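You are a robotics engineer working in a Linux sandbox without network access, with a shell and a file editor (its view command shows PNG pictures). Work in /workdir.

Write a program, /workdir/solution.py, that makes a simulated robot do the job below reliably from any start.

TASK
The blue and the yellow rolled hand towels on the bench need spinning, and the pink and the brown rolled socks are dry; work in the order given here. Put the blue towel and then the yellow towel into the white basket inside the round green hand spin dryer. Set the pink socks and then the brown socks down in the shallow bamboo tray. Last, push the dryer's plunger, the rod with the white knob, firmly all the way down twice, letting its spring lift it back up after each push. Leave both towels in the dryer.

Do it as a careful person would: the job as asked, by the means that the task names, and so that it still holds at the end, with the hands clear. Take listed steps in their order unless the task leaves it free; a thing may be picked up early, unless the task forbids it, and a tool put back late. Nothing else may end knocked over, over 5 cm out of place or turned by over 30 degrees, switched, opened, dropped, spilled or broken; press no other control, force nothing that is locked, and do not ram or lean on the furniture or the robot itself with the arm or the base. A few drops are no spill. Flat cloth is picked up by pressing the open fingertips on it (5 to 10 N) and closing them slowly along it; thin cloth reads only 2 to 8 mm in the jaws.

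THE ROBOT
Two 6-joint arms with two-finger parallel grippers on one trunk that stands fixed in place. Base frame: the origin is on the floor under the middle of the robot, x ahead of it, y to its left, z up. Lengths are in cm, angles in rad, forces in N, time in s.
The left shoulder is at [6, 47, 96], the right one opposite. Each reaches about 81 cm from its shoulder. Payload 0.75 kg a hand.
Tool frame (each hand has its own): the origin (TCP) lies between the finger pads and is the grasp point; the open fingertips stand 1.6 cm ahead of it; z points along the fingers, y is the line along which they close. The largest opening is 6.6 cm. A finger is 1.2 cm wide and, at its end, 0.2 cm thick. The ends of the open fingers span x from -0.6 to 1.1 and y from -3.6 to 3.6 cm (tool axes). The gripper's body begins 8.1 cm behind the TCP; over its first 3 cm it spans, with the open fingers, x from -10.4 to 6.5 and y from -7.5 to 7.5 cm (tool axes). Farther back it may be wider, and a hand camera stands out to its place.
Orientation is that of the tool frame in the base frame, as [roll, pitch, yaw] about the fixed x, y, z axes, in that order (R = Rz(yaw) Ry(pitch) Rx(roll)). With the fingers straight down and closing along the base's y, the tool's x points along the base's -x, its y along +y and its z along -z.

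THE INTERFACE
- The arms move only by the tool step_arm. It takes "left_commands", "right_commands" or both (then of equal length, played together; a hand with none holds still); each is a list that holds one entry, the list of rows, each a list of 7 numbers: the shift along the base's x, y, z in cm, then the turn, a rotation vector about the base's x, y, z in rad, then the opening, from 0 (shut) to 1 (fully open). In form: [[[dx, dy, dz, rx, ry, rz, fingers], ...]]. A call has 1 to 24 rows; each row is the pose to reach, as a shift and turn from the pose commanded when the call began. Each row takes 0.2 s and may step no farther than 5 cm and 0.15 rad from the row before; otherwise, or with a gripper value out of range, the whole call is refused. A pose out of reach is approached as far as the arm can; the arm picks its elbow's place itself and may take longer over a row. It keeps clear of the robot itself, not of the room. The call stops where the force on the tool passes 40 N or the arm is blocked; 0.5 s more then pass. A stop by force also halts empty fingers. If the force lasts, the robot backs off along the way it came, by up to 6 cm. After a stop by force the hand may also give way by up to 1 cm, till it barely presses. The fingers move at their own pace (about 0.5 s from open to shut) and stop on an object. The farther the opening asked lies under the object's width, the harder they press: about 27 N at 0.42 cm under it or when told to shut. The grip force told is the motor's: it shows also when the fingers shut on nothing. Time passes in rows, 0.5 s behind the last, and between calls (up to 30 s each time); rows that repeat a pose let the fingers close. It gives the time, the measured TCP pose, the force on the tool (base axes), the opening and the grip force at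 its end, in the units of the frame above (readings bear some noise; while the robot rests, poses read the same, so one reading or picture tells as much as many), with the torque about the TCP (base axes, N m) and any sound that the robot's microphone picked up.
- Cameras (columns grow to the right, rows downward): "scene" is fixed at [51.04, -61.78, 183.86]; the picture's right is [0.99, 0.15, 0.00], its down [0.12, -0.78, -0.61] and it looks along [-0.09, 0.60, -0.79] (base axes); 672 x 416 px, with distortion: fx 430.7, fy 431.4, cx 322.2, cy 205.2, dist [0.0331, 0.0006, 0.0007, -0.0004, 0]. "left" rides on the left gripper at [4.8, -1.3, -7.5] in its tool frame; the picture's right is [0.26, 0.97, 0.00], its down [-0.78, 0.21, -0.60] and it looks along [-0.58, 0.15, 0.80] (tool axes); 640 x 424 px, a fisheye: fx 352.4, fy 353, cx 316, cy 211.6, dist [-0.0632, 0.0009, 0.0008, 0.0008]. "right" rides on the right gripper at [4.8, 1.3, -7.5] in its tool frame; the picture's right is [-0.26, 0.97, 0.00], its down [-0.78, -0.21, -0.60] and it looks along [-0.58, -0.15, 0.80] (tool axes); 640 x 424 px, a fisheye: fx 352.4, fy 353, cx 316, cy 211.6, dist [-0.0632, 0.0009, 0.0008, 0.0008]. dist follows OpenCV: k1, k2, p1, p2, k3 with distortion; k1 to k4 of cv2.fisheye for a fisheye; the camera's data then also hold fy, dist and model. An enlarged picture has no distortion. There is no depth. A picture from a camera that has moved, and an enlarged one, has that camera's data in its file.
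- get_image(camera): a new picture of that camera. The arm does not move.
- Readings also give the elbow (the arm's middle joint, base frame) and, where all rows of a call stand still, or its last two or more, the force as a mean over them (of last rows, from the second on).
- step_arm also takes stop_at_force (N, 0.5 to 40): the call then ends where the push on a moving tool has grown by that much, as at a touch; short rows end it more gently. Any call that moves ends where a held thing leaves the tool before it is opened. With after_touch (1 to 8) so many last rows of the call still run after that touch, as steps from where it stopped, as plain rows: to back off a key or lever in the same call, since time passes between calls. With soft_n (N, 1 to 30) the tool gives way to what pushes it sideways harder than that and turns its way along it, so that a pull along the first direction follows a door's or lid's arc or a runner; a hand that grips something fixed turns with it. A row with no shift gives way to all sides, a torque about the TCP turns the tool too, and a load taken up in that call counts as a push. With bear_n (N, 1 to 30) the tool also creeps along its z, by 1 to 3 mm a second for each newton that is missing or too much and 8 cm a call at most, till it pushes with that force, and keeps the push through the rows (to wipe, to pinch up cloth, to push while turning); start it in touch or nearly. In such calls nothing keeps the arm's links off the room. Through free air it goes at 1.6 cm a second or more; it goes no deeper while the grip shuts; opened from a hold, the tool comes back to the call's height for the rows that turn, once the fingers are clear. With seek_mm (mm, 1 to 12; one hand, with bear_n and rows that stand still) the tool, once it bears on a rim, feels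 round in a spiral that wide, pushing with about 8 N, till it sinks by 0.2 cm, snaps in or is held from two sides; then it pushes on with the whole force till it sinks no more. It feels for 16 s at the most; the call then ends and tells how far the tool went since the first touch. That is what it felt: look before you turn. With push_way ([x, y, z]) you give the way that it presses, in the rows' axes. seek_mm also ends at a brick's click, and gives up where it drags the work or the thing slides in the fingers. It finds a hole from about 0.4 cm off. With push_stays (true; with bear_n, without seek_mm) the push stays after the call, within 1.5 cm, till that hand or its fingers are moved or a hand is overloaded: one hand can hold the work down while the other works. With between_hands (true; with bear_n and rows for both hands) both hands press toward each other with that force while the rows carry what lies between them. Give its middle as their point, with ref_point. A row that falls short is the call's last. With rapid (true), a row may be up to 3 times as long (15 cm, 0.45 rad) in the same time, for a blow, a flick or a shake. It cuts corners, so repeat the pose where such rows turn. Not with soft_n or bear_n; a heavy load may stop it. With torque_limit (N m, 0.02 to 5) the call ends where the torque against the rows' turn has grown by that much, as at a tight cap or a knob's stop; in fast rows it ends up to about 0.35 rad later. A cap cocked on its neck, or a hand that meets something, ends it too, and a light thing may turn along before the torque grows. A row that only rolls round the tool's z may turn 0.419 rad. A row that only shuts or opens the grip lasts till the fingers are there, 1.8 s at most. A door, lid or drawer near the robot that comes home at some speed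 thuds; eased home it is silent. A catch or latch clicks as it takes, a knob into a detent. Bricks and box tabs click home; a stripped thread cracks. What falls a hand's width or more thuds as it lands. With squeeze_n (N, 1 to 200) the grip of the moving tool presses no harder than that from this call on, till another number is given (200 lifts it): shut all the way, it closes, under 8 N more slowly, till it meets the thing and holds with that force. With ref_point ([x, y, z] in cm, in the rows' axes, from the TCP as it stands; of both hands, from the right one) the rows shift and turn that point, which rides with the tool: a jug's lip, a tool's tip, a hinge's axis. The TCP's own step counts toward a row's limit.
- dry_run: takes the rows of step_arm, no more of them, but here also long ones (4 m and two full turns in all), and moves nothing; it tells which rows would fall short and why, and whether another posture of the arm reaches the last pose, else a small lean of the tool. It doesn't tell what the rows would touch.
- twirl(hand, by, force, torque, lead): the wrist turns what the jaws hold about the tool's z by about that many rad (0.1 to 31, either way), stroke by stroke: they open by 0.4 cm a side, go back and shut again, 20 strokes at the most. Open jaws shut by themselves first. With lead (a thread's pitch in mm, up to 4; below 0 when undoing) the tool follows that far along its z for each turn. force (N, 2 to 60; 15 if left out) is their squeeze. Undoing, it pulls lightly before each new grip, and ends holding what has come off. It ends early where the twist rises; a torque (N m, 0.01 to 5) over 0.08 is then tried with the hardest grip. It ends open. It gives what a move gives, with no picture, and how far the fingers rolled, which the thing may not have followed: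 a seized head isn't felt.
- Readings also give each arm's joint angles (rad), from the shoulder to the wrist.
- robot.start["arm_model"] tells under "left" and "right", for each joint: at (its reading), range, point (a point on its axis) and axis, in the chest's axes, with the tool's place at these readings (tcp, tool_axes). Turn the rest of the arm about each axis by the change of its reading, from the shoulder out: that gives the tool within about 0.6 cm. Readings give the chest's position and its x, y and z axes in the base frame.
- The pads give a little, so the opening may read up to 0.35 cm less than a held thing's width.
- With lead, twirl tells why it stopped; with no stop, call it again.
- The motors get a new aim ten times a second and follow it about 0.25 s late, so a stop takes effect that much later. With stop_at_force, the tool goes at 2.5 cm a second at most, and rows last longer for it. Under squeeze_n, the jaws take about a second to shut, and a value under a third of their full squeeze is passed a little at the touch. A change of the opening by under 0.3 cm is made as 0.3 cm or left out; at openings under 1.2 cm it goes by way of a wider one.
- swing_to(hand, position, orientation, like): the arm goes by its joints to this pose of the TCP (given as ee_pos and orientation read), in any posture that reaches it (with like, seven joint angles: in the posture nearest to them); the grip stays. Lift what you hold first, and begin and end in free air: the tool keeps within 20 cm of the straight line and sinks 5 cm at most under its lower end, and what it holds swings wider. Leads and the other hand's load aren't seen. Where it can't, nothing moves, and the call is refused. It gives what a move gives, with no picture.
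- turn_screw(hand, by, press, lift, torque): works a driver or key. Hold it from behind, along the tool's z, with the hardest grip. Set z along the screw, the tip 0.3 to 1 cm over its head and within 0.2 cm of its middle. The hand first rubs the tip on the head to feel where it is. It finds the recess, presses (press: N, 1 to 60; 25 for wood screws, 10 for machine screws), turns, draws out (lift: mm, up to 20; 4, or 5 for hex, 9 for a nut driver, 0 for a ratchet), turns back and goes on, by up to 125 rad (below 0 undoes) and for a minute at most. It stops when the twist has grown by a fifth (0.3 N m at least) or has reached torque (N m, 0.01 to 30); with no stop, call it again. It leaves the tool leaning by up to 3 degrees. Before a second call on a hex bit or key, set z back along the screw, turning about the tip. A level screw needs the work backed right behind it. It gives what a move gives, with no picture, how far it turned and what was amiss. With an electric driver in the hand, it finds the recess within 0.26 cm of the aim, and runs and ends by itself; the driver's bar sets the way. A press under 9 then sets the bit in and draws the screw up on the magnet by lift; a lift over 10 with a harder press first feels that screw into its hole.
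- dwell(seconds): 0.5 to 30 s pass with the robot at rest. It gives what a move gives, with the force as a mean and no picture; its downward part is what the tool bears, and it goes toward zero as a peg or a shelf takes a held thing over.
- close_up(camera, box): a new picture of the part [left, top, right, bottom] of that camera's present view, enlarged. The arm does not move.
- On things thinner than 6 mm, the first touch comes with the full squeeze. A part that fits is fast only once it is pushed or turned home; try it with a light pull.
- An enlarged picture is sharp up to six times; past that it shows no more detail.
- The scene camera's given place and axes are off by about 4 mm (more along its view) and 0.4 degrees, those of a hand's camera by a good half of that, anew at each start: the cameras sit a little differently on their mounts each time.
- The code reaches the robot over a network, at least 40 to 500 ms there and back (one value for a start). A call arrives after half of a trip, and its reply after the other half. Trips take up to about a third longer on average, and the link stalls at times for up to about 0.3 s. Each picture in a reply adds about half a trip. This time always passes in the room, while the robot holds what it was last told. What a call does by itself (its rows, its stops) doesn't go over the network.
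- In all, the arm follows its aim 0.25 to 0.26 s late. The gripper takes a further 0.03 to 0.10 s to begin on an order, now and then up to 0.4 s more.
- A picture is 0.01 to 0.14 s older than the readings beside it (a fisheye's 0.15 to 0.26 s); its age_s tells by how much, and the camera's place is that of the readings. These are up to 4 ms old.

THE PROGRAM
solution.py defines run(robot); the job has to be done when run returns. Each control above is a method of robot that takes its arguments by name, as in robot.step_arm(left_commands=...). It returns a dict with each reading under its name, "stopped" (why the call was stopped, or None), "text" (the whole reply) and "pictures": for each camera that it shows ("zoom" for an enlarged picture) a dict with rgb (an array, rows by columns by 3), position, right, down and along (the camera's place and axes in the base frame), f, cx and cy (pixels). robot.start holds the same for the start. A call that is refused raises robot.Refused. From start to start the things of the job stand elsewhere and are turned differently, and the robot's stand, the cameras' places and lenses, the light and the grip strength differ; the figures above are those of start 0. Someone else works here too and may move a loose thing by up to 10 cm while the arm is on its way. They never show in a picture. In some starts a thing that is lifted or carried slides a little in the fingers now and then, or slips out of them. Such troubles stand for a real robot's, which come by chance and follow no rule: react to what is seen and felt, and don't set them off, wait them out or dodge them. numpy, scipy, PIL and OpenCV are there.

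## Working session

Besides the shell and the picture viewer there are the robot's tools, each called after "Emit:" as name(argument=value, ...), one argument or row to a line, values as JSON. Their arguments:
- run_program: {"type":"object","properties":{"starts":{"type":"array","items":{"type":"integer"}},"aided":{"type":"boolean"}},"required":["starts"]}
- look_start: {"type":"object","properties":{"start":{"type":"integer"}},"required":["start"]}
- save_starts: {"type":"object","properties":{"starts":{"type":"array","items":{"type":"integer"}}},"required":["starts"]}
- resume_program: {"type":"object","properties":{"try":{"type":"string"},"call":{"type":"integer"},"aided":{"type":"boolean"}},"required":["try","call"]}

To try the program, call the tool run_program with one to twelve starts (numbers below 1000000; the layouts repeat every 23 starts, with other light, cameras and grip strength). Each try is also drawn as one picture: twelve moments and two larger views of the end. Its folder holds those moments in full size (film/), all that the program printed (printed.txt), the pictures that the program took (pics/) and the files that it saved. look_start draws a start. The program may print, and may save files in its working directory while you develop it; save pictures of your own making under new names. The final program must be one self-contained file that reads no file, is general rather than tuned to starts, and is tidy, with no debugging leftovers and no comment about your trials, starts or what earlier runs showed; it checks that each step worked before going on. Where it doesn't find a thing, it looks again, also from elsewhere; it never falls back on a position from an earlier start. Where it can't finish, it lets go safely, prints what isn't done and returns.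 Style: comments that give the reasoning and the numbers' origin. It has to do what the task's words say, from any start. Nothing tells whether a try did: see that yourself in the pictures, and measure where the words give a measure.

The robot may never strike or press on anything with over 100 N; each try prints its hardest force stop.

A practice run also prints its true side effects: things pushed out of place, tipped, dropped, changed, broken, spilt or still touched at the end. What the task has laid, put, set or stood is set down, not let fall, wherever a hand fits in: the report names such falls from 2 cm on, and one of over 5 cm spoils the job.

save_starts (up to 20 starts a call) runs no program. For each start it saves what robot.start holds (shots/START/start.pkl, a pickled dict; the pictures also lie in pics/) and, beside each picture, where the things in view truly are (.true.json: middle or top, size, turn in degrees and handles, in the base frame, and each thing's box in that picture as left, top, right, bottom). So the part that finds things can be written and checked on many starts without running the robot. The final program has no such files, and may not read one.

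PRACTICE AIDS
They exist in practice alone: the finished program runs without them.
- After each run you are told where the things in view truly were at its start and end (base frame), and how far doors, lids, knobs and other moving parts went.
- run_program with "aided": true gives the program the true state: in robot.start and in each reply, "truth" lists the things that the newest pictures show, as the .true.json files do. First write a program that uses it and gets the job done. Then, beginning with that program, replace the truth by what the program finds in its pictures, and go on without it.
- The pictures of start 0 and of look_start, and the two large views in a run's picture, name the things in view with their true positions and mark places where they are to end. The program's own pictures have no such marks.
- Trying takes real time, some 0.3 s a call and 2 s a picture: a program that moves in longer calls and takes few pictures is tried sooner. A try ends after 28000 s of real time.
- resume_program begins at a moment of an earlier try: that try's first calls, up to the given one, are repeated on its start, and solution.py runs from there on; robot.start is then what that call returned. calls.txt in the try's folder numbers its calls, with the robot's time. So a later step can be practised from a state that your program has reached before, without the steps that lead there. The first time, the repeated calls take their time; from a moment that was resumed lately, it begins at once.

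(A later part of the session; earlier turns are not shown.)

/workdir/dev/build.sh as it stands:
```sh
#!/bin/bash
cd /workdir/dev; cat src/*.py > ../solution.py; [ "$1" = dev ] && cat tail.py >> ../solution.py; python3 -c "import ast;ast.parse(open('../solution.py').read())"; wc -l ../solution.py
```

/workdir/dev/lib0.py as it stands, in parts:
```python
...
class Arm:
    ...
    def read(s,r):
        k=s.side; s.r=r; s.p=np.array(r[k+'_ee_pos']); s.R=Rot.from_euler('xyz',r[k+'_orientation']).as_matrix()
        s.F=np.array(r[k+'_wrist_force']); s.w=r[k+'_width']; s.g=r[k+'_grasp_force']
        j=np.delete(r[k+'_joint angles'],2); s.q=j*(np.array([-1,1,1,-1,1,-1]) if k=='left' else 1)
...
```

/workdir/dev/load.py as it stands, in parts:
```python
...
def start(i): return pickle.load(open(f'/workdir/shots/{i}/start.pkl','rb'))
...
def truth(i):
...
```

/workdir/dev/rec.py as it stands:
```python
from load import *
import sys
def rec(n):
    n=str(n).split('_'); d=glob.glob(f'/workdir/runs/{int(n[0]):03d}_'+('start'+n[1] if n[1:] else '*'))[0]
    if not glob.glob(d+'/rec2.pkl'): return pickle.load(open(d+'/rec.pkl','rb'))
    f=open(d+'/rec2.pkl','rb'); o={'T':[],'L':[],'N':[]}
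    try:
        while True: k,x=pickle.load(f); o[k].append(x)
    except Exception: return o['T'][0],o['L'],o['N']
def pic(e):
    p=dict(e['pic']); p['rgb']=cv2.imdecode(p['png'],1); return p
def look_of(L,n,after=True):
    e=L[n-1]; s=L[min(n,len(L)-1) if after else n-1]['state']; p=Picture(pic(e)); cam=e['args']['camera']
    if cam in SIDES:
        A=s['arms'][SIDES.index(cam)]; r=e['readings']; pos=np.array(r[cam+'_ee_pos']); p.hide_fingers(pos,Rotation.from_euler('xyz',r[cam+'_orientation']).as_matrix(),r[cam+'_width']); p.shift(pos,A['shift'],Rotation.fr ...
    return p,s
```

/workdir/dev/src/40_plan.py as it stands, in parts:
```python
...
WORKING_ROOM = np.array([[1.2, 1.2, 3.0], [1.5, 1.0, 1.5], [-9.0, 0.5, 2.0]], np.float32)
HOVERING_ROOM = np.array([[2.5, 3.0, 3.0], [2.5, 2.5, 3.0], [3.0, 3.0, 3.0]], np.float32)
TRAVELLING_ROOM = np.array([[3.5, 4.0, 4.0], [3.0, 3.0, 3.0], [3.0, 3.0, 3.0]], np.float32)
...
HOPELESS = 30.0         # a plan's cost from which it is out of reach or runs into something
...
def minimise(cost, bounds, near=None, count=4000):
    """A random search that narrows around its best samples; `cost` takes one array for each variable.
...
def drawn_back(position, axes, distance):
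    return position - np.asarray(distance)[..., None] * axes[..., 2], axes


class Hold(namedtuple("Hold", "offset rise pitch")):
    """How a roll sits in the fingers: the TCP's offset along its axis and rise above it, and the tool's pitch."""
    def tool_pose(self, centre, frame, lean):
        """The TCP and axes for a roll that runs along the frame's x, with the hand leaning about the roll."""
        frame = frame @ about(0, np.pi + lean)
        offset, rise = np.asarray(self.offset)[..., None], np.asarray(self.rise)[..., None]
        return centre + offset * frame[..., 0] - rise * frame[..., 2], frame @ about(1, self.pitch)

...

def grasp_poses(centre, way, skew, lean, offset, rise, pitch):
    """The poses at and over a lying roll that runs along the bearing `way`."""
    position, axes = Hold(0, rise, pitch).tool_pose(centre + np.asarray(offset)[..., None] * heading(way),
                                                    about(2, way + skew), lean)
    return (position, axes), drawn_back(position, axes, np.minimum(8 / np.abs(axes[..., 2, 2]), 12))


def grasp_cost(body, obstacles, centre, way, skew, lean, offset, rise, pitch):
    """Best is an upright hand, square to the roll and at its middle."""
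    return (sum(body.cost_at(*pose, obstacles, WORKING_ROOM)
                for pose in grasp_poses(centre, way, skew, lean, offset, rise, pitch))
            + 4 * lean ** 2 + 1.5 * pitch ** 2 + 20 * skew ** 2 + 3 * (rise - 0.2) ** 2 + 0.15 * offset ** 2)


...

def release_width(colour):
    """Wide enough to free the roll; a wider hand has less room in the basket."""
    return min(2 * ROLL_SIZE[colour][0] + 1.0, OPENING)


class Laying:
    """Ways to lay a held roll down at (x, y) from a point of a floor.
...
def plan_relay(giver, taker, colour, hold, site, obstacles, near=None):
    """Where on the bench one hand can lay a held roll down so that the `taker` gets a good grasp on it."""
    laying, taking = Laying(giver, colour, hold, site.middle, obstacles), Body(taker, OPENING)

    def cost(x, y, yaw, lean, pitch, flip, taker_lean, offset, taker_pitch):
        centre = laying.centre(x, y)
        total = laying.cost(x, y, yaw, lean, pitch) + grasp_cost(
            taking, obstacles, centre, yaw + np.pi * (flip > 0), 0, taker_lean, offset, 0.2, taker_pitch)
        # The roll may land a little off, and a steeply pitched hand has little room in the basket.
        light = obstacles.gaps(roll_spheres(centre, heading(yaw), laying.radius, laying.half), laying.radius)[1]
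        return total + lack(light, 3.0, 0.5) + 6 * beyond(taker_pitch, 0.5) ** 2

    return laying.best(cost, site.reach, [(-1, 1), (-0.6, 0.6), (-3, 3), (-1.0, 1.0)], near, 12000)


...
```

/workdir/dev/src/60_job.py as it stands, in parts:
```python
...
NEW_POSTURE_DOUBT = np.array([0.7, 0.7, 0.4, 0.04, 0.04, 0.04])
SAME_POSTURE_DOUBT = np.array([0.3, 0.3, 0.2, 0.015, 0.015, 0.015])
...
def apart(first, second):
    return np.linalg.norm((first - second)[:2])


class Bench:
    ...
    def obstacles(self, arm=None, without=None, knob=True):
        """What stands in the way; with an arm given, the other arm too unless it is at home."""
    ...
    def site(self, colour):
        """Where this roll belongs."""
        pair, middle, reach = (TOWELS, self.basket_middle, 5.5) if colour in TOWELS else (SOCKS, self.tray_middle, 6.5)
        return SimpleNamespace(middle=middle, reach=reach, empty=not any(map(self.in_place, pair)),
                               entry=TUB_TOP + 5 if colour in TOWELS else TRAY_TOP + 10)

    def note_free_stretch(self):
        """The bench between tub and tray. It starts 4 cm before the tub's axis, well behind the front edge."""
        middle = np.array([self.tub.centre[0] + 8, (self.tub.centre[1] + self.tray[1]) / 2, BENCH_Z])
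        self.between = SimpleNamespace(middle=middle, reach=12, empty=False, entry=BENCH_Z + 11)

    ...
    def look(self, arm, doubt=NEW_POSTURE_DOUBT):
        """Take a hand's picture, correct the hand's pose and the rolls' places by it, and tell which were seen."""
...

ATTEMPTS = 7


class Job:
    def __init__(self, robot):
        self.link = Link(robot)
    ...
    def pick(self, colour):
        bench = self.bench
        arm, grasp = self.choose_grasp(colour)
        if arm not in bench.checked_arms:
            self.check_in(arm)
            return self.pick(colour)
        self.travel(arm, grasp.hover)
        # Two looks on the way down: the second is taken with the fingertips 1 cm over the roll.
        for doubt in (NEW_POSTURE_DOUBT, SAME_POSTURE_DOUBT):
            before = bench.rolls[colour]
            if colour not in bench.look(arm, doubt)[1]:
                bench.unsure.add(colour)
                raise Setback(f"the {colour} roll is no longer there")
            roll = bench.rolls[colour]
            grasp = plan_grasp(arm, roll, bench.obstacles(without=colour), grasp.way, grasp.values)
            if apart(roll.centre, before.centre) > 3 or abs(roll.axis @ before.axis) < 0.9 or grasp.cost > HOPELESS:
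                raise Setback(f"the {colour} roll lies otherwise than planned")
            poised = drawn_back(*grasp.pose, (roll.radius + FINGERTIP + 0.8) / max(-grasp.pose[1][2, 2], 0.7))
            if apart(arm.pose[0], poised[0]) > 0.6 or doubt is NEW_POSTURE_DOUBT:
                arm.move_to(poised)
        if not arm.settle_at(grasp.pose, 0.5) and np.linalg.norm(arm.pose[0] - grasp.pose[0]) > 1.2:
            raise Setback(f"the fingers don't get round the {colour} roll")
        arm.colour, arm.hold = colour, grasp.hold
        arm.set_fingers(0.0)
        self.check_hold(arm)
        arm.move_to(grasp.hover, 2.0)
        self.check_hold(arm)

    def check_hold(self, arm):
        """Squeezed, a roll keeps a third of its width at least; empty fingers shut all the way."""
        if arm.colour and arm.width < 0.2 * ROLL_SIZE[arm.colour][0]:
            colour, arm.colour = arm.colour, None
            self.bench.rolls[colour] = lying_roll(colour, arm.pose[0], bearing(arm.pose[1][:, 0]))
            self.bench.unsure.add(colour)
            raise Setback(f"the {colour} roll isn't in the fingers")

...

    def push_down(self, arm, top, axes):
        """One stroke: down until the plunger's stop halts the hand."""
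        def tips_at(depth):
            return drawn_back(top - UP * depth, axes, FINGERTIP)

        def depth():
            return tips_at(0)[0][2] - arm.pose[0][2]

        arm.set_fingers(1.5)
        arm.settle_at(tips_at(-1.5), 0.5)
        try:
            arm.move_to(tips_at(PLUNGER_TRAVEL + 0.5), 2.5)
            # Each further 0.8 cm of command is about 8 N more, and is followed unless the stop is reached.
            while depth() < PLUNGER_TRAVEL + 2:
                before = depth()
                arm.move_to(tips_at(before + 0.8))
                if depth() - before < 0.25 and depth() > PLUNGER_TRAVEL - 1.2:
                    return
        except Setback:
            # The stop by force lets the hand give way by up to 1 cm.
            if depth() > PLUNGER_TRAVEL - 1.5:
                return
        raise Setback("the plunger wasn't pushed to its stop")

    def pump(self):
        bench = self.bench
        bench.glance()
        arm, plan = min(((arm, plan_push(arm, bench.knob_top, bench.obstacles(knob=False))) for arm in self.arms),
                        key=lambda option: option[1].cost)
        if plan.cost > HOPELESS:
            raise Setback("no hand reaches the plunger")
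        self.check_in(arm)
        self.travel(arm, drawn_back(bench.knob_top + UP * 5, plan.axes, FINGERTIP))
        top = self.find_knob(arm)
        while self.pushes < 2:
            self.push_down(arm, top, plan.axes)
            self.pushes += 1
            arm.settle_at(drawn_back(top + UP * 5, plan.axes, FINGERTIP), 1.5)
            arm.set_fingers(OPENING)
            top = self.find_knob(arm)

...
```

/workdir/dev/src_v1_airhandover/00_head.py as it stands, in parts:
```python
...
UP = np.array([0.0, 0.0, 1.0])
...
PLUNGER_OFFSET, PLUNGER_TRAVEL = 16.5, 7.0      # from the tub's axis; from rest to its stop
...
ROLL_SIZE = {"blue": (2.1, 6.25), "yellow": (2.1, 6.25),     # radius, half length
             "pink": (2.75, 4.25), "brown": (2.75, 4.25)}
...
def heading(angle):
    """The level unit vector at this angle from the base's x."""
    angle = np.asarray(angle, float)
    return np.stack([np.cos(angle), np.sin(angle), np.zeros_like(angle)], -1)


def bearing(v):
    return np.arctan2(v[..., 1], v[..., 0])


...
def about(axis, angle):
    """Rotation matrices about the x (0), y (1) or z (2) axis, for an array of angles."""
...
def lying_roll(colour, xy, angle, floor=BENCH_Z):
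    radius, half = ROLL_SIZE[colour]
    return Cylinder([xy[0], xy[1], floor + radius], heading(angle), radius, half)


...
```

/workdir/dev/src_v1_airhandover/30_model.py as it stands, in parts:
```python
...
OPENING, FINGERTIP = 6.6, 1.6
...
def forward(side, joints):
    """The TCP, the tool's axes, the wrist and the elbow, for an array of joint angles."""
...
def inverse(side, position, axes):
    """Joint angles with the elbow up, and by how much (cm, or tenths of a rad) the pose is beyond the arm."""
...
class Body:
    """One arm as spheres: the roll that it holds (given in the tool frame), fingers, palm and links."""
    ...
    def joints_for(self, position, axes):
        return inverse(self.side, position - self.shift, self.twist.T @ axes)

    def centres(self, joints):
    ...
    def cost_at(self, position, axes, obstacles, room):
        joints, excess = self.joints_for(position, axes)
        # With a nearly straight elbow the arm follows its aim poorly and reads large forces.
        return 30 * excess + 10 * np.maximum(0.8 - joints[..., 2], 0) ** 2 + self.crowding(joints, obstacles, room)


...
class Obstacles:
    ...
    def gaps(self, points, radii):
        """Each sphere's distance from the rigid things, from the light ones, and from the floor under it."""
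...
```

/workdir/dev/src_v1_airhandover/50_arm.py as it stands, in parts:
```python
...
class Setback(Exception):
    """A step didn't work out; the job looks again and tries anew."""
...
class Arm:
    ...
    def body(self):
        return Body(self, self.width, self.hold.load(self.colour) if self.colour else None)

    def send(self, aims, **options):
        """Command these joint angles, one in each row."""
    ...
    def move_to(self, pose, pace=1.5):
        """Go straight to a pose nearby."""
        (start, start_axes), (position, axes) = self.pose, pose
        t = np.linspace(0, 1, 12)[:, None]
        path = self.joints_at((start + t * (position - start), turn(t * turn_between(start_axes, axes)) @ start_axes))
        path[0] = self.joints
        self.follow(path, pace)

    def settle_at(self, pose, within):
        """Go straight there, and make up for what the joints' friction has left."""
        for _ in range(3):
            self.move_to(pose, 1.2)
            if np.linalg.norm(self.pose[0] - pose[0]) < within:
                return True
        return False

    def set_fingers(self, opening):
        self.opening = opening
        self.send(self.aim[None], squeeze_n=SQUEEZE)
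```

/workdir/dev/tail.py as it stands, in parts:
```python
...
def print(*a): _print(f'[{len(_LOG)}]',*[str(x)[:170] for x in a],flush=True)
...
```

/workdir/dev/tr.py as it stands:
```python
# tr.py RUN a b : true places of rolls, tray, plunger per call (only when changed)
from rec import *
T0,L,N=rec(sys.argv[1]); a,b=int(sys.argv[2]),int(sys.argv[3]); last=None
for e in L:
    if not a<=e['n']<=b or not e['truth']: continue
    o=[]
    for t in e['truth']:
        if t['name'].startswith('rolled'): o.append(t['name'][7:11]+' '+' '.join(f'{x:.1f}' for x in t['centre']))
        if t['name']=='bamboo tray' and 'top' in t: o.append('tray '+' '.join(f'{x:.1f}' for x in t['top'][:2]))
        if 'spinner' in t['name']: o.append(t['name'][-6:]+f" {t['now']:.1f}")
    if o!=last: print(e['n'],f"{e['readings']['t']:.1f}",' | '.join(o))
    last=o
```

```bash
cd /workdir/dev
python - <<'E'
p='src/40_plan.py'; s=open(p).read()
a=s.index('def grasp_poses('); b=s.index('def release_width(')
s=s[:a]+'''class Grasping:
    """Ways to grasp a lying roll that runs along the bearing `way`."""

    def __init__(self, arm, radius, obstacles):
        self.body, self.obstacles, self.slack = Body(arm, OPENING), obstacles, OPENING / 2 - radius - 0.25

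    def poses(self, centre, way, skew, lean, offset, rise, pitch):
        """The poses with the roll squeezed, with the open fingers round it, and over it.

        A leaning hand keeps its lower finger close to the roll, since the bench leaves that finger no other room.
        """
        position, axes = Hold(0, rise, pitch).tool_pose(centre + np.asarray(offset)[..., None] * heading(way),
                                                        about(2, way + skew), lean)
        aside = self.slack * np.clip((np.abs(lean) - 0.25) / 0.4, 0, 1) * np.sign(axes[..., 2, 1])
        around = position + np.asarray(aside)[..., None] * axes[..., 1], axes
        return (position, axes), around, drawn_back(*around, np.minimum(8 / np.abs(axes[..., 2, 2]), 10))

    def cost(self, centre, way, skew, lean, offset, rise, pitch):
        """Best is an upright hand, square to the roll and at its middle."""
        _, around, hover = self.poses(centre, way, skew, lean, offset, rise, pitch)
        return (self.body.cost_at(*around, self.obstacles, GRASPING_ROOM) + self.body.cost_at(*hover, self.obstacles, WORKING_ROOM)
                + 4 * lean ** 2 + 1.5 * pitch ** 2 + 20 * skew ** 2 + 3 * (rise - 0.2) ** 2 + 0.15 * offset ** 2)


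def plan_grasp(arm, roll, obstacles, way, near=None):
    """A grasp across the lying roll, with the tool's x roughly along the bearing `way`."""
    grasping, reach = Grasping(arm, roll.radius, obstacles), roll.half - 1.5
    way = bearing(roll.axis * np.sign(roll.axis @ heading(way)))
    values, total = minimise(lambda *values: grasping.cost(roll.centre, way, *values),
                             [(-0.45, 0.45), (-1.2, 1.2), (-reach, reach), (0, 1.7), (-1.3, 1.3)], near)
    shut, pose, hover = grasping.poses(roll.centre, way, *values)
    return SimpleNamespace(cost=total, values=values, shut=shut, pose=pose, hover=hover, hold=Hold(*values[2:]), way=way)


'''+s[b:]
s=s.replace('''    laying, taking = Laying(giver, colour, hold, site.middle, obstacles), Body(taker, OPENING)
''','''    laying = Laying(giver, colour, hold, site.middle, obstacles)
    grasping = Grasping(taker, laying.radius, obstacles)
''')
s=s.replace('''        total = laying.cost(x, y, yaw, lean, pitch) + grasp_cost(
            taking, obstacles, centre, yaw + np.pi * (flip > 0), 0, taker_lean, offset, 0.2, taker_pitch)''','''        total = (laying.cost(x, y, yaw, lean, pitch)
                 + grasping.cost(centre, yaw + np.pi * (flip > 0), 0, taker_lean, offset, 0.2, taker_pitch))''')
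s=s.replace('''HOVERING_ROOM =''','''GRASPING_ROOM = np.array([[1.2, 1.2, 3.0], [1.5, 1.0, 1.5], [-9.0, 0.4, 1.2]], np.float32)
HOVERING_ROOM =''',1)
open(p,'w').write(s)
E
cat > t14.py <<'E'
# far grasps: t14.py layout x y angle ...
from load import *
import sys,time
class R:
    class Refused(Exception): pass
def mg(arm,body,pose,ob):
    q,b=body.joints_for(*pose); g=ob.gaps(body.centres(q),body.radii); k=body.part>0
    return f'(b{b:.1f} r{min(g[0].min(),9):.1f} l{min(g[1].min(),9):.1f} f{min(g[2][body.part==1].min(),9):.1f}/{min(g[2][body.part==2].min(),9):.1f} e{q[2]:.1f})'
def setup(i):
    r=R(); r.start=dict(start(i)); job=Job(r); B=job.bench; T=truth(i)
    B.tub=T['tub']; B.tray=np.array([*T['tray'][:2],np.pi/2]); B.plunger_votes[int(round(np.degrees(bearing(T['knob'].centre-T['tub'].centre))))%360]=1
    B.rolls={c:T[c] for c in ROLL_SIZE}; B.unsure=set(); B.note_free_stretch(); return job,B,T
if __name__=='__main__':
  A=sys.argv[1:]
  for k in range(0,len(A),4):
    job,B,T=setup(int(A[k])); del B.rolls['blue']; roll=lying_roll('yellow',[float(A[k+1]),float(A[k+2])],np.radians(float(A[k+3]))); ob=B.obstacles(without='yellow')
    for arm in job.arms:
        for flip in (0,np.pi):
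            g=plan_grasp(arm,roll,ob,bearing(roll.axis)+flip); d=np.degrees(g.values)
            print(A[k:k+4],f'{arm.side[0]} c{g.cost:.0f} k{d[0]:.0f} l{d[1]:.0f} p{d[4]:.0f} o{g.values[2]:.1f} u{g.values[3]:.1f}',mg(arm,Body(arm,6.6),g.pose,ob),mg(arm,Body(arm,6.6),g.hover,ob))
E
python t14.py 20 69 -15 88 5 68 -7.7 106 5 65.1 -17.4 116 11 69.7 21.2 74
```

```text
['20', '69', '-15', '88'] l c331 k16 l-52 p-47 o4.7 u1.7 (b10.3 r9.0 l0.4 f0.0/0.6 e0.2) (b0.0 r9.0 l3.2 f4.4/5.0 e0.8)
['20', '69', '-15', '88'] l c331 k16 l52 p47 o-4.8 u1.7 (b10.3 r9.0 l0.5 f0.2/0.5 e0.2) (b0.0 r9.0 l3.2 f4.6/4.9 e0.8)
['20', '69', '-15', '88'] r c18 k17 l-53 p-27 o1.1 u1.7 (b0.0 r1.2 l7.7 f-0.0/1.4 e0.5) (b0.0 r5.2 l9.0 f5.3/6.7 e0.9)
['20', '69', '-15', '88'] r c17 k7 l56 p22 o-0.2 u1.7 (b0.0 r1.2 l3.9 f-0.0/1.1 e0.5) (b0.0 r6.1 l8.2 f5.1/6.3 e0.9)
['5', '68', '-7.7', '106'] l c45 k23 l-42 p-63 o4.8 u1.7 (b0.7 r6.7 l0.2 f0.5/0.5 e0.5) (b0.0 r9.0 l2.2 f3.5/3.8 e1.3)
['5', '68', '-7.7', '106'] l c62 k-11 l53 p49 o-4.8 u1.7 (b0.7 r7.5 l-0.5 f0.1/-0.1 e0.4) (b0.0 r9.0 l2.6 f3.8/3.8 e1.3)
['5', '68', '-7.7', '106'] r c16 k18 l-53 p-30 o0.9 u1.7 (b0.0 r1.9 l4.7 f-0.0/1.4 e0.5) (b0.0 r5.0 l7.8 f5.2/6.6 e1.1)
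['5', '68', '-7.7', '106'] r c15 k22 l52 p30 o-2.1 u1.4 (b0.0 r1.9 l2.2 f0.0/1.3 e0.5) (b0.0 r6.2 l5.1 f5.3/6.6 e1.1)
['5', '65.1', '-17.4', '116'] l c257 k18 l22 p-74 o4.8 u1.7 (b7.7 r9.0 l0.0 f0.9/0.3 e0.2) (b0.0 r9.0 l1.0 f2.9/2.8 e1.1)
['5', '65.1', '-17.4', '116'] l c261 k-22 l52 p55 o-4.8 u1.7 (b7.8 r9.0 l0.8 f0.3/0.1 e0.2) (b0.0 r9.0 l1.8 f3.8/3.6 e1.0)
['5', '65.1', '-17.4', '116'] r c7 k16 l-29 p-58 o1.8 u0.7 (b0.0 r2.3 l5.7 f0.1/1.8 e0.6) (b0.0 r7.5 l5.5 f4.7/6.4 e0.8)
['5', '65.1', '-17.4', '116'] r c6 k7 l39 p49 o-2.3 u0.6 (b0.0 r2.1 l1.5 f0.1/0.9 e0.6) (b0.0 r7.6 l3.7 f5.2/6.0 e0.8)
['11', '69.7', '21.2', '74'] l c4 k-1 l-31 p0 o0.3 u0.9 (b0.0 r2.7 l5.1 f0.0/5.1 e0.6) (b0.0 r7.3 l8.7 f8.0/9.0 e0.9)
['11', '69.7', '21.2', '74'] l c3 k4 l31 p21 o0.2 u0.8 (b0.0 r2.9 l4.0 f0.0/4.5 e0.7) (b0.0 r6.9 l7.6 f8.0/9.0 e1.0)
['11', '69.7', '21.2', '74'] r c893 k6 l-66 p54 o-3.5 u1.6 (b14.7 r-4.1 l4.6 f-0.5/-2.3 e0.2) (b3.4 r-4.0 l4.7 f1.5/-0.2 e0.3)
['11', '69.7', '21.2', '74'] r c751 k-11 l45 p-66 o4.8 u1.7 (b13.7 r-4.0 l3.2 f0.3/-1.6 e0.2) (b1.3 r-4.0 l3.2 f3.1/1.1 e0.4)
```

```bash
cd /workdir/dev; python - <<'E'
p='src/60_job.py'; s=open(p).read()
a=s.index('        # Two looks on the way down'); b=s.index('    def check_hold(')
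s=s[:a]+'''        # The hand looks from there and again with its fingertips 1 cm from the roll, until two looks agree.
        for looks in range(5):
            before = bench.rolls[colour]
            if colour not in bench.look(arm, SAME_POSTURE_DOUBT if looks else NEW_POSTURE_DOUBT)[1]:
                bench.unsure.add(colour)
                raise Setback(f"the {colour} roll is no longer there")
            roll = bench.rolls[colour]
            grasp = plan_grasp(arm, roll, bench.obstacles(without=colour), grasp.way, grasp.values)
            if apart(roll.centre, before.centre) > 3 or abs(roll.axis @ before.axis) < 0.9 or grasp.cost > HOPELESS:
                raise Setback(f"the {colour} roll lies otherwise than planned")
            if looks and apart(roll.centre, before.centre) < 0.6:
                break
            arm.move_to(grasp.poised)
        else:
            raise Setback(f"the {colour} roll doesn't lie still")
        if apart(arm.pose[0], grasp.poised[0]) > 0.6:
            arm.move_to(grasp.poised)
        if not arm.settle_at(grasp.pose, 0.5) and np.linalg.norm(arm.pose[0] - grasp.pose[0]) > 1.2:
            raise Setback(f"the fingers don't get round the {colour} roll")
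        if np.linalg.norm(grasp.shut[0] - grasp.pose[0]) > 0.4:
            # Sprung lightly against the bench, the lower finger stays there while the upper one comes down.
            arm.move_to(grasp.shut)
        arm.colour, arm.hold = colour, grasp.hold
        arm.set_fingers(0.0)
        self.check_hold(arm)
        arm.move_to(grasp.hover, 2.0)
        self.check_hold(arm)

'''+s[b:]
a=s.index('    def push_down('); b=s.index('    def pump(')
s=s[:a]+'''    def push_down(self, arm, top, axes):
        """One stroke: down until the plunger's stop halts the hand."""
        touching = drawn_back(top, axes, FINGERTIP)[0]
        arm.set_fingers(1.5)
        arm.settle_at((touching + UP * 1.2, axes), 0.5)
        depth = touching[2] - arm.pose[0][2]
        # The spring holds the soft arm back by 1 to 2 cm, so the first stretch ends short of the stop.
        step = PLUNGER_TRAVEL - depth
        for _ in range(12):
            try:
                arm.press_down(step, PUSH_PACE)
            except Setback:
                # A stop by force lets the hand give way, so it is judged by the depth before it.
                if depth + step > PLUNGER_TRAVEL - 0.8 and step < 1.5:
                    return
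                break
            before, depth = depth, touching[2] - arm.pose[0][2]
            if depth - before < 0.35 * step and depth > PLUNGER_TRAVEL - 1.2:
                return
            if depth > PLUNGER_TRAVEL + 1.5:
                break
            # Each further 0.5 cm of command is about 5 N more, and is followed unless the stop is reached.
            step = max(PLUNGER_TRAVEL - 0.5 - depth, 0.5)
        raise Setback("the plunger wasn't pushed to its stop")

'''+s[b:]
s=s.replace('''ATTEMPTS = 7
''','''ATTEMPTS = 7
# In cm a row. The basket is geared to about 11 rad/s for each cm/s of the plunger: this gives some 300 turns
# a minute, and from 400 on the towels would climb its wall.
PUSH_PACE = 0.6
''')
open(p,'w').write(s)

p='src/50_arm.py'; s=open(p).read()
s=s.replace('''    def set_fingers(''','''    def press_down(self, distance, pace):
        """Lower the command evenly, whatever the hand meets."""
        position, axes, _, _ = forward(self.side, self.aim)
        drops = np.linspace(0, distance, int(np.ceil(distance / pace)) + 1)[1:, None]
        self.send(inverse(self.side, position - UP * drops, axes)[0])

    def set_fingers(''')
open(p,'w').write(s)

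p='src/40_plan.py'; s=open(p).read()
s=s.replace('''    return SimpleNamespace(cost=total, values=values, shut=shut, pose=pose, hover=hover, hold=Hold(*values[2:]), way=way)''','''    hold = Hold(*values[2:])
    clear = roll.radius / max(np.cos(hold.pitch), 0.6) + FINGERTIP + 0.8 - hold.rise
    return SimpleNamespace(cost=total, values=values, way=way, hold=hold,
                           shut=shut, pose=pose, poised=drawn_back(*pose, clear), hover=hover)''')
open(p,'w').write(s)
E
./build.sh dev
```

```text
1534 ../solution.py
```

Emit:
run_program(
  starts=[20,5],
  aided=true,
)

```text
start 20: the program ran to its end; ended at 104 s after 56 calls; force stops 0; side effects: none; picture: runs/010_start20/film.png
truly, at the start (base frame, cm): rolled hand towel middle [40.0, -13.0, 87.1], turned -90.0 degrees; hand spin dryer middle [43.4, -41.0, 95.0], turned 91.0 degrees; rolled hand towel middle [68.7, -14.6, 87.1], turned -2.0 degrees; rolled sock pair middle [37.7, -1.6, 87.7], turned 70.0 degrees; bamboo tray top [57.0, 10.0, 85.4], turned -90.0 degrees; rolled sock pair middle [44.8, 22.5, 87.7], turned -173.0 degrees; spinner plunger middle [43.2, -25.8, 105.5], slid to -0.0 (shut 0.0, open 7.0); hand spinner basket middle [43.4, -42.3, 94.7], turned to -0.0 degrees (shut 0.0, open 360.0)
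truly, at the end (base frame, cm): rolled hand towel middle [43.5, -38.4, 92.1]; hand spin dryer middle [43.4, -41.0, 95.0], turned 91.0 degrees; rolled hand towel middle [73.3, -16.4, 87.2]; rolled sock pair middle [37.7, -1.6, 87.7], turned 70.0 degrees; bamboo tray top [57.0, 10.0, 85.4], turned -90.0 degrees; rolled sock pair middle [44.8, 22.5, 87.7], turned -173.0 degrees; spinner plunger middle [43.2, -25.8, 105.5], slid to -0.0 (shut 0.0, open 7.0); hand spinner basket middle [43.4, -42.3, 94.7], turned to -0.0 degrees (shut 0.0, open 360.0)
truly, parts that move: spinner plunger slides from 0 (shut) to 70 (open) mm: -0 at the start, -0 to -0 on the way, -0 at the end; hand spinner basket turns from 0 (shut) to 360 (open) degrees: -0 at the start, -0 to -0 on the way, -0 at the end; hot towel cabinet switch turns from -10 (shut) to 10 (open) degrees: -10 at the start, -10 to -10 on the way, -10 at the end; hot towel cabinet door turns from 0 (shut) to 100 (open) degrees: 0 at the start, 0 to 0 on the way, 0 at the end; ultrasonic cleaner start button slides from 0 (shut) to 3 (open) mm: -0 at the start, -0 to -0 on the way, -0 at the end; ultrasonic cleaner lid turns from 0 (shut) to 105 (open) degrees: -0 at the start, -0 to -0 on the way, -0 at the end
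[31] deliver yellow: the yellow roll isn't in the fingers
[35] deliver yellow: no hand can bring the yellow roll to its place
[39] deliver yellow: no hand can bring the yellow roll to its place
[43] deliver yellow: no hand can bring the yellow roll to its place
[47] deliver yellow: no hand can bring the yellow roll to its place
[51] deliver yellow: no hand can bring the yellow roll to its place
[55] deliver yellow: no hand can bring the yellow roll to its place
[56] Not done: putting the yellow roll away, and all that follows it.

start 5: the program ran to its end; ended at 241 s after 133 calls; force stops 1, the hardest at 40 N; side effects: none; picture: runs/010_start5/film.png
truly, at the start (base frame, cm): rolled hand towel middle [38.0, -10.0, 87.1], turned 77.0 degrees; hand spin dryer middle [45.5, -36.3, 95.0], turned -90.0 degrees; rolled hand towel middle [65.1, -17.4, 87.1], turned 26.0 degrees; rolled sock pair middle [42.8, 6.3, 87.7], turned 161.0 degrees; bamboo tray top [57.0, 10.0, 85.4], turned -90.0 degrees; rolled sock pair middle [35.1, 20.7, 87.7], turned 90.0 degrees; spinner plunger middle [45.5, -51.5, 105.5], slid to -0.0 (shut 0.0, open 7.0); hand spinner basket middle [45.5, -35.0, 94.7], turned to -0.0 degrees (shut 0.0, open 360.0)
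truly, at the end (base frame, cm): hand spin dryer middle [45.5, -36.3, 95.0], turned -90.0 degrees; rolled hand towel middle [41.6, -39.1, 92.1]; rolled sock pair middle [57.9, 13.1, 88.3]; bamboo tray top [57.0, 10.0, 85.4], turned -90.0 degrees; rolled sock pair middle [57.8, 4.6, 88.3]; spinner plunger middle [45.5, -51.5, 105.5], slid to -0.0 (shut 0.0, open 7.0); hand spinner basket middle [45.5, -35.0, 94.7], turned to 36063.2 degrees (shut 0.0, open 360.0)
truly, parts that move: spinner plunger slides from 0 (shut) to 70 (open) mm: -0 at the start, -0 to 70 on the way, -0 at the end; hand spinner basket turns from 0 (shut) to 360 (open) degrees: -0 at the start, -0 to 36063.2 on the way, 36063.2 at the end; ultrasonic cleaner start button slides from 0 (shut) to 3 (open) mm: -0 at the start, -0 to -0 on the way, -0 at the end; hot towel cabinet door turns from 0 (shut) to 100 (open) degrees: 0 at the start, 0 to 0 on the way, 0 at the end; ultrasonic cleaner lid turns from 0 (shut) to 105 (open) degrees: -0 at the start, -0 to -0 on the way, -0 at the end; hot towel cabinet switch turns from -10 (shut) to 10 (open) degrees: -10 at the start, -10 to -10 on the way, -10 at the end
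[133] Done.
```

```bash
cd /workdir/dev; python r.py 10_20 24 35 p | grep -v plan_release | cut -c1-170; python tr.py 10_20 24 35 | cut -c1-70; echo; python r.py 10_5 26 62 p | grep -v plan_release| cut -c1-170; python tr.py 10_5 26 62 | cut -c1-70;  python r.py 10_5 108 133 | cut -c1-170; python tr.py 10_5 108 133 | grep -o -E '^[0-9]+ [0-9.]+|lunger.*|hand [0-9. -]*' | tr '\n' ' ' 
```

```text
24 50s locate/glance/scene_picture
      plan_grasp c17.5 0.25 -0.93 1.46 1.70 -0.39 pos 67.3 -13.6 88.9
      plan_grasp c16.0 0.13 0.95 -1.19 1.68 0.30 pos 67.2 -13.7 88.9
25 59s travel/travel_to/travel rx14 at 59.3 -11.5 94.5 w6.6 F 2 4 6
26 59s pick/look/hand_picture r shift -1.2 -0.5 0.4 twist -0.9 -1.1 0.5 ye(68.9 -14.8)
      plan_grasp c20.7 0.15 1.01 -1.29 1.70 0.28 pos 68.1 -13.6 88.8
27 62s deliver/pick/move_to rx6 at 65.6 -13.3 90.2 w6.6 F -22 -18 2
28 62s pick/look/hand_picture r shift -1.1 -0.5 0.3 twist -1.1 -1.0 0.3 ye(68.7 -14.6)
      plan_grasp c18.7 0.17 0.99 -1.21 1.70 0.34 pos 67.8 -13.6 88.8
29 64s pick/settle_at/move_to rx3 at 67.8 -13.2 88.9 w6.6 F -23 -18 4
30 65s deliver/pick/move_to rx4 at 67.4 -13.5 89.0 w6.5 F 25 22 -2
31 69s deliver/pick/set_fingers rx1 at 67.3 -13.9 88.4 w0.1 F -15 -11 0
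32 70s _run_code/recover/set_fingers lx1 at 30.0 47.0 115.8 w6.6 F 1 -1 0
33 72s _run_code/recover/set_fingers rx1 at 67.4 -14.0 88.4 w5.2 F -9 -8 -2
34 73s _run_code/recover/move_to rx4 at 63.1 -13.1 90.0 w5.2 F 22 20 -5
35 73s locate/glance/scene_picture ye(72.5 -16.7) unsure=
      plan_grasp c82.3 0.07 0.71 4.67 1.50 -0.24 pos 71.0 -21.1 88.9
      plan_grasp c83.7 0.08 -0.56 -4.25 0.69 0.50 pos 71.6 -20.9 88.1
24 50.3 hand 43.5 -38.4 92.1 | hand 68.7 -14.6 87.1 | sock 37.7 -1.6 8
29 63.8 hand 43.5 -38.4 92.1 | hand 69.2 -14.8 87.2 | sock 37.7 -1.6 8
30 65.3 hand 43.5 -38.4 92.1 | hand 69.3 -14.8 87.2 | sock 37.7 -1.6 8
31 68.9 hand 43.5 -38.4 92.1 | hand 70.6 -15.3 87.4 | sock 37.7 -1.6 8
32 70.3 hand 43.5 -38.4 92.1 | hand 71.0 -15.6 87.6 | sock 37.7 -1.6 8
33 71.8 hand 43.5 -38.4 92.1 | hand 73.3 -16.4 87.2 | sock 37.7 -1.6 8

26 52s pick/look/hand_picture r shift -0.2 -0.4 0.1 twist -1.7 -3.9 -0.4 ye(64.1 -18.2)
      plan_grasp c9.2 0.17 -0.55 2.35 0.62 -0.96 pos 63.3 -16.0 88.0
27 54s deliver/pick/move_to rx4 at 59.4 -13.5 90.5 w6.6 F -22 -25 1
28 54s pick/look/hand_picture r shift -0.1 -0.5 0.3 twist -1.9 -4.6 0.2 ye(64.8 -18.1)
      plan_grasp c8.1 0.21 -0.65 2.42 0.66 -1.03 pos 63.9 -15.7 88.2
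29 55s deliver/pick/move_to rx1 at 60.0 -13.1 90.4 w6.6 F 4 6 5
30 55s pick/look/hand_picture r shift -0.1 -0.4 0.4 twist -2.0 -5.1 0.3 ye(64.9 -18.2)
      plan_grasp c8.3 0.24 -0.65 2.46 0.68 -1.05 pos 64.1 -15.8 88.2
31 58s pick/settle_at/move_to rx5 at 64.1 -15.9 88.3 w6.6 F -25 -22 5
32 58s deliver/pick/move_to rx2 at 63.7 -16.2 88.0 w6.5 F 26 24 -2
33 61s deliver/pick/set_fingers rx1 at 63.5 -16.3 87.6 w1.3 F 15 17 0
34 63s deliver/pick/move_to rx6 at 55.9 -11.3 91.2 w1.1 F 16 19 -7
      plan_relay c0.0 -12.00 4.70 2.82 -0.02 -0.97 0.17 0.01 -0.00 -0.00 pos 38.3 -7.6 88.1
35 66s travel/travel_to/travel rx7 at 38.4 -7.3 95.5 w1.1 F 9 21 -2
36 66s put_down/glance/scene_picture
37 66s put_down/look/hand_picture r shift -0.3 0.6 0.1 twist -0.1 -6.2 0.0
      plan_relay c0.0 -12.00 4.70 2.82 -0.02 -0.97 0.17 0.01 -0.00 -0.00 pos 38.3 -7.6 88.1
38 68s lay_down/travel_to/travel rx3 at 38.3 -7.7 92.6 w1.1 F 1 4 6
39 70s lay_down/settle_at/move_to rx4 at 38.4 -7.5 88.3 w1.1 F 0 4 5
40 71s put_down/lay_down/set_fingers rx1 at 38.4 -7.6 88.1 w5.2 F -3 -7 3
41 73s put_down/lay_down/move_to rx5 at 38.3 -7.6 91.7 w5.2 F -0 -2 -8
42 73s locate/glance/scene_picture
      plan_grasp c0.4 -0.02 0.09 0.21 0.23 -0.45 pos 40.5 -8.2 87.3
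      plan_grasp c0.4 -0.01 -0.13 -0.22 0.21 0.41 pos 40.5 -8.2 87.3
      plan_grasp c0.0 0.00 -0.00 0.00 0.20 0.01 pos 40.6 -8.3 87.3
      plan_grasp c0.0 -0.00 0.00 -0.01 0.20 -0.00 pos 40.6 -8.3 87.3
43 80s travel/travel_to/travel rx13 at 40.5 -8.0 95.9 w6.6 F -14 -18 -4
44 83s travel/travel_to/travel rx13 at 40.7 -8.3 95.3 w6.6 F -20 -20 -7
45 83s pick/look/hand_picture r shift -1.1 0.7 -0.2 twist -1.9 -4.6 -2.1 ye(40.8 -8.6)
      plan_grasp c0.0 -0.00 0.00 -0.01 0.20 -0.00 pos 40.8 -8.6 87.3
46 85s deliver/pick/move_to rx2 at 40.8 -8.6 91.3 w6.6 F 20 21 1
47 85s pick/look/hand_picture r shift -1.1 0.7 -0.4 twist -2.0 -4.7 -2.1 ye(40.8 -8.7)
      plan_grasp c0.0 -0.00 0.00 -0.01 0.20 -0.00 pos 40.8 -8.7 87.3
48 88s pick/settle_at/move_to rx5 at 41.0 -8.7 87.7 w6.6 F 3 4 6
49 90s deliver/pick/set_fingers rx1 at 40.9 -8.7 87.4 w1.5 F 1 2 6
50 92s deliver/pick/move_to rx6 at 40.9 -8.8 95.3 w1.3 F -4 -4 -10
51 98s travel/travel_to/travel rx21 at 44.3 -38.3 109.8 w1.3 F 19 8 9
52 98s put_down/glance/scene_picture
53 98s put_down/look/hand_picture r shift -1.2 -0.4 0.2 twist -3.9 -5.0 -3.0 bl(46.6 -32.4)
54 105s lay_down/travel_to/travel rx14 at 44.3 -38.5 96.8 w1.3 F 2 2 6
55 106s lay_down/settle_at/move_to rx4 at 44.5 -38.7 92.9 w1.3 F 3 1 6
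56 107s put_down/lay_down/set_fingers rx1 at 44.3 -38.7 92.6 w5.2 F 4 1 5
57 109s put_down/lay_down/move_to rx5 at 44.0 -38.1 96.8 w5.2 F -1 -1 -9
58 113s put_down/travel_to/travel rx10 at 44.4 -38.4 110.1 w5.2 F -1 2 -9
      plan_view c0.3  pos 39.3 -37.2 114.0
59 115s travel/travel_to/travel rx4 at 39.5 -37.3 114.0 w6.6 F -18 -2 -13
60 115s inspect/look/hand_picture r shift -0.6 -0.6 -0.7 twist -4.8 -2.1 -2.8 bl(46.6 -32.3) ye(45.4 -38.4) pi(42.1 5.7) unsure=
61 115s locate/glance/scene_picture
62 115s locate/glance/scene_picture
26 51.7 hand 47.6 -31.6 92.1 | hand 65.1 -17.4 87.1 | sock 42.8 6.3 87
31 57.5 hand 47.6 -31.6 92.1 | hand 66.1 -17.7 87.2 | sock 42.8 6.3 87
32 58.5 hand 47.6 -31.6 92.1 | hand 65.9 -17.8 87.2 | sock 42.8 6.3 87
33 60.8 hand 47.6 -31.6 92.1 | hand 65.7 -17.7 87.1 | sock 42.8 6.3 87
34 62.6 hand 47.6 -31.6 92.1 | hand 57.8 -12.6 90.0 | sock 42.8 6.3 87
35 66.2 hand 47.6 -31.6 92.1 | hand 41.6 -7.6 94.1 | sock 42.8 6.3 87.
36 66.2 hand 47.6 -31.6 92.1 | hand 41.4 -7.9 94.1 | sock 42.8 6.3 87.
37 66.2 hand 47.6 -31.6 92.1 | hand 41.5 -7.8 94.1 | sock 42.8 6.3 87.
38 68.5 hand 47.6 -31.6 92.1 | hand 41.6 -9.0 91.4 | sock 42.8 6.3 87.
39 70.0 hand 47.6 -31.6 92.1 | hand 41.7 -8.7 87.3 | sock 42.8 6.3 87.
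40 71.0 hand 47.6 -31.6 92.1 | hand 41.9 -8.9 87.2 | sock 42.8 6.3 87.
41 72.7 hand 47.6 -31.6 92.1 | hand 41.7 -9.1 87.2 | sock 42.8 6.3 87.
49 89.5 hand 47.6 -31.6 92.1 | hand 41.8 -9.0 87.2 | sock 42.8 6.3 87.
50 91.6 hand 47.6 -31.6 92.1 | hand 41.7 -9.0 95.0 | sock 42.8 6.3 87.
51 98.3 hand 47.6 -31.6 92.1 | hand 45.9 -39.3 110.1 | sock 42.8 6.3 8
52 98.3 hand 47.6 -31.6 92.1 | hand 45.9 -39.4 110.1 | sock 42.8 6.3 8
54 104.7 hand 47.6 -31.6 92.1 | hand 46.1 -38.3 96.2 | sock 42.8 6.3 8
55 106.1 hand 47.6 -31.6 92.1 | hand 46.3 -38.4 92.3 | sock 42.8 6.3 8
56 107.2 hand 47.6 -31.6 92.1 | hand 46.2 -38.1 92.1 | sock 42.8 6.3 8
57 108.9 hand 47.6 -31.6 92.1 | hand 46.2 -37.9 92.1 | sock 42.8 6.3 8
108 204s pump/push_down/set_fingers rx1 at 45.5 -52.0 113.8 w1.5 F -12 2 -7
109 205s push_down/settle_at/move_to rx4 at 45.1 -51.8 110.4 w1.5 F 22 -4 10
110 209s pump/push_down/press_down rx14 at 44.9 -51.7 104.4 w1.4 F 17 -2 25
111 210s pump/push_down/press_down rx3 at 44.9 -51.7 103.2 w1.4 F 12 -1 27
112 211s pump/push_down/press_down rx2 at 44.8 -51.7 102.7 w1.5 F 12 -2 30
113 212s pump/push_down/press_down rx1 at 44.9 -51.7 102.2 w1.5 F 12 -3 30
114 213s pump/push_down/press_down rx1 at 44.9 -51.7 101.8 w1.5 F 12 -3 31
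115 214s pump/push_down/press_down rx1 at 44.9 -51.7 101.6 w1.5 F 11 -3 36
116 215s pump/push_down/press_down rx1 at 44.8 -51.7 102.9 w1.5 F -8 2 13 STOP
117 217s pump/settle_at/move_to rx10 at 45.5 -51.9 112.8 w1.5 F -21 4 -15
118 219s _run_code/pump/set_fingers rx1 at 45.6 -51.8 112.8 w6.5 F -5 2 -1
119 219s find_knob/look/hand_picture r shift -0.3 -0.2 -0.5 twist -6.4 0.5 -3.5
120 221s pump/push_down/set_fingers rx1 at 45.8 -51.8 113.0 w1.5 F -18 3 -14
121 222s push_down/settle_at/move_to rx3 at 45.2 -51.6 110.2 w1.5 F 21 -3 10
122 226s pump/push_down/press_down rx14 at 44.9 -51.6 104.4 w1.4 F 17 -4 24
123 227s pump/push_down/press_down rx3 at 44.9 -51.6 103.2 w1.4 F 14 -3 28
124 228s pump/push_down/press_down rx1 at 44.9 -51.6 102.8 w1.4 F 12 -4 30
125 229s pump/push_down/press_down rx1 at 44.9 -51.6 102.3 w1.4 F 15 -3 30
126 230s pump/push_down/press_down rx1 at 44.9 -51.6 102.0 w1.4 F 15 -3 30
127 231s pump/push_down/press_down rx1 at 45.0 -51.6 101.7 w1.5 F 13 -4 38
128 232s pump/push_down/press_down rx1 at 45.0 -51.6 101.7 w1.5 F 14 -3 44
129 235s pump/settle_at/move_to rx12 at 45.6 -51.8 111.9 w1.5 F -20 4 -13
130 236s pump/settle_at/move_to rx4 at 45.0 -51.5 114.0 w1.5 F 2 -2 -6
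131 238s _run_code/pump/set_fingers rx1 at 45.0 -51.6 114.1 w6.6 F 5 -1 -2
132 238s find_knob/look/hand_picture r shift -0.2 0.0 -0.4 twist -7.0 1.3 -3.9
133 240s withdraw/go_home/travel rx8 at 30.2 -47.2 115.1 w6.6 F 11 -2 12
108 203.8 hand 47.6 -31.6 92.1  hand 46.2 -37.9 92.1  lunger -0.0 | basket 2.3 110 208.7 hand 48.5 -28.6 92.1  hand 42.2 -41.3 92.1  lunger 4.2 | basket 4652.9 111 209.9 hand 43.6 -28.3 92.1  hand 47.2 -41.8 92.1  lunger 5.4 | basket 7549.6 112 211.0 hand 43.7 -28.4 92.1  hand 47.1 -41.7 92.1  lunger 5.9 | basket 9689.8 113 211.8 hand 44.6 -41.8 92.1  hand 46.7 -28.3 92.1  lunger 6.4 | basket 11271.3 114 212.7 hand 47.8 -28.6 92.1  hand 43.0 -41.4 92.1  lunger 6.8 | basket 12864.5 115 213.6 hand 48.9 -30.0 92.1  hand 42.0 -40.0 92.1  lunger 7.0 | basket 14278.5 116 214.7 hand 39.7 -35.8 92.1  hand 51.3 -34.3 92.1  lunger 5.8 | basket 15477.1 117 217.4 hand 49.2 -30.6 92.1  hand 41.8 -39.3 92.1  lunger -0.0 | basket 17130.8 118 218.7 hand 50.2 -38.1 92.1  hand 40.9 -31.9 92.1  lunger -0.0 | basket 17408.0 119 218.7 hand 51.1 -36.2 92.1  hand 40.1 -33.8 92.1  lunger -0.0 | basket 17428.9 120 221.2 hand 45.2 -29.3 92.1  hand 45.7 -40.5 92.1  lunger -0.0 | basket 17534.0 122 225.9 hand 50.0 -40.3 92.2  hand 41.2 -29.5 92.2  lunger 4.3 | basket 22034.5 123 227.3 hand 52.3 -33.6 92.2  hand 38.6 -36.2 92.2  lunger 5.5 | basket 24951.2 124 228.2 hand 47.1 -28.3 92.2  hand 43.7 -41.7 92.2  lunger 6.0 | basket 26800.0 125 229.0 hand 47.0 -41.5 92.2  hand 44.3 -28.4 92.2  lunger 6.4 | basket 28432.1 126 229.9 hand 48.2 -28.7 92.2  hand 42.7 -41.2 92.2  lunger 6.8 | basket 30000.9 127 230.8 hand 40.1 -39.0 92.1  hand 51.2 -31.3 92.1  lunger 7.0 | basket 31582.1 128 231.6 hand 42.3 -29.8 92.1  hand 48.1 -40.4 92.1  lunger 7.0 | basket 32913.5 129 234.7 hand 41.8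 -30.6 92.1  hand 49.2 -39.4 92.1  lunger -0.0 | basket 35427.3 130 236.2 hand 41.6 -39.2 92.1  hand 49.4 -30.9 92.1  lunger -0.0 | basket 35884.3 131 237.5 hand 51.0 -33.5 92.1  hand 40.1 -36.5 92.1  lunger -0.0 | basket 36033.3 132 237.5 hand 50.7 -32.7 92.1  hand 40.3 -37.3 92.1  lunger -0.0 | basket 36041.6 133 240.5 hand 49.5 -30.9 92.1  hand 41.6 -39.1 92.1  lunger -0.0 | basket 36063.2 
```

```bash
cd /workdir/dev; python v.py 10_20 3 560 $(python - <<'E'
from rec import *
T0,L,N=rec('10_20')
print(*[e['n'] for e in L if e['control']!='step_arm' and 23<e['n']<36][:6])
E
)
```

```text
(no output)
```

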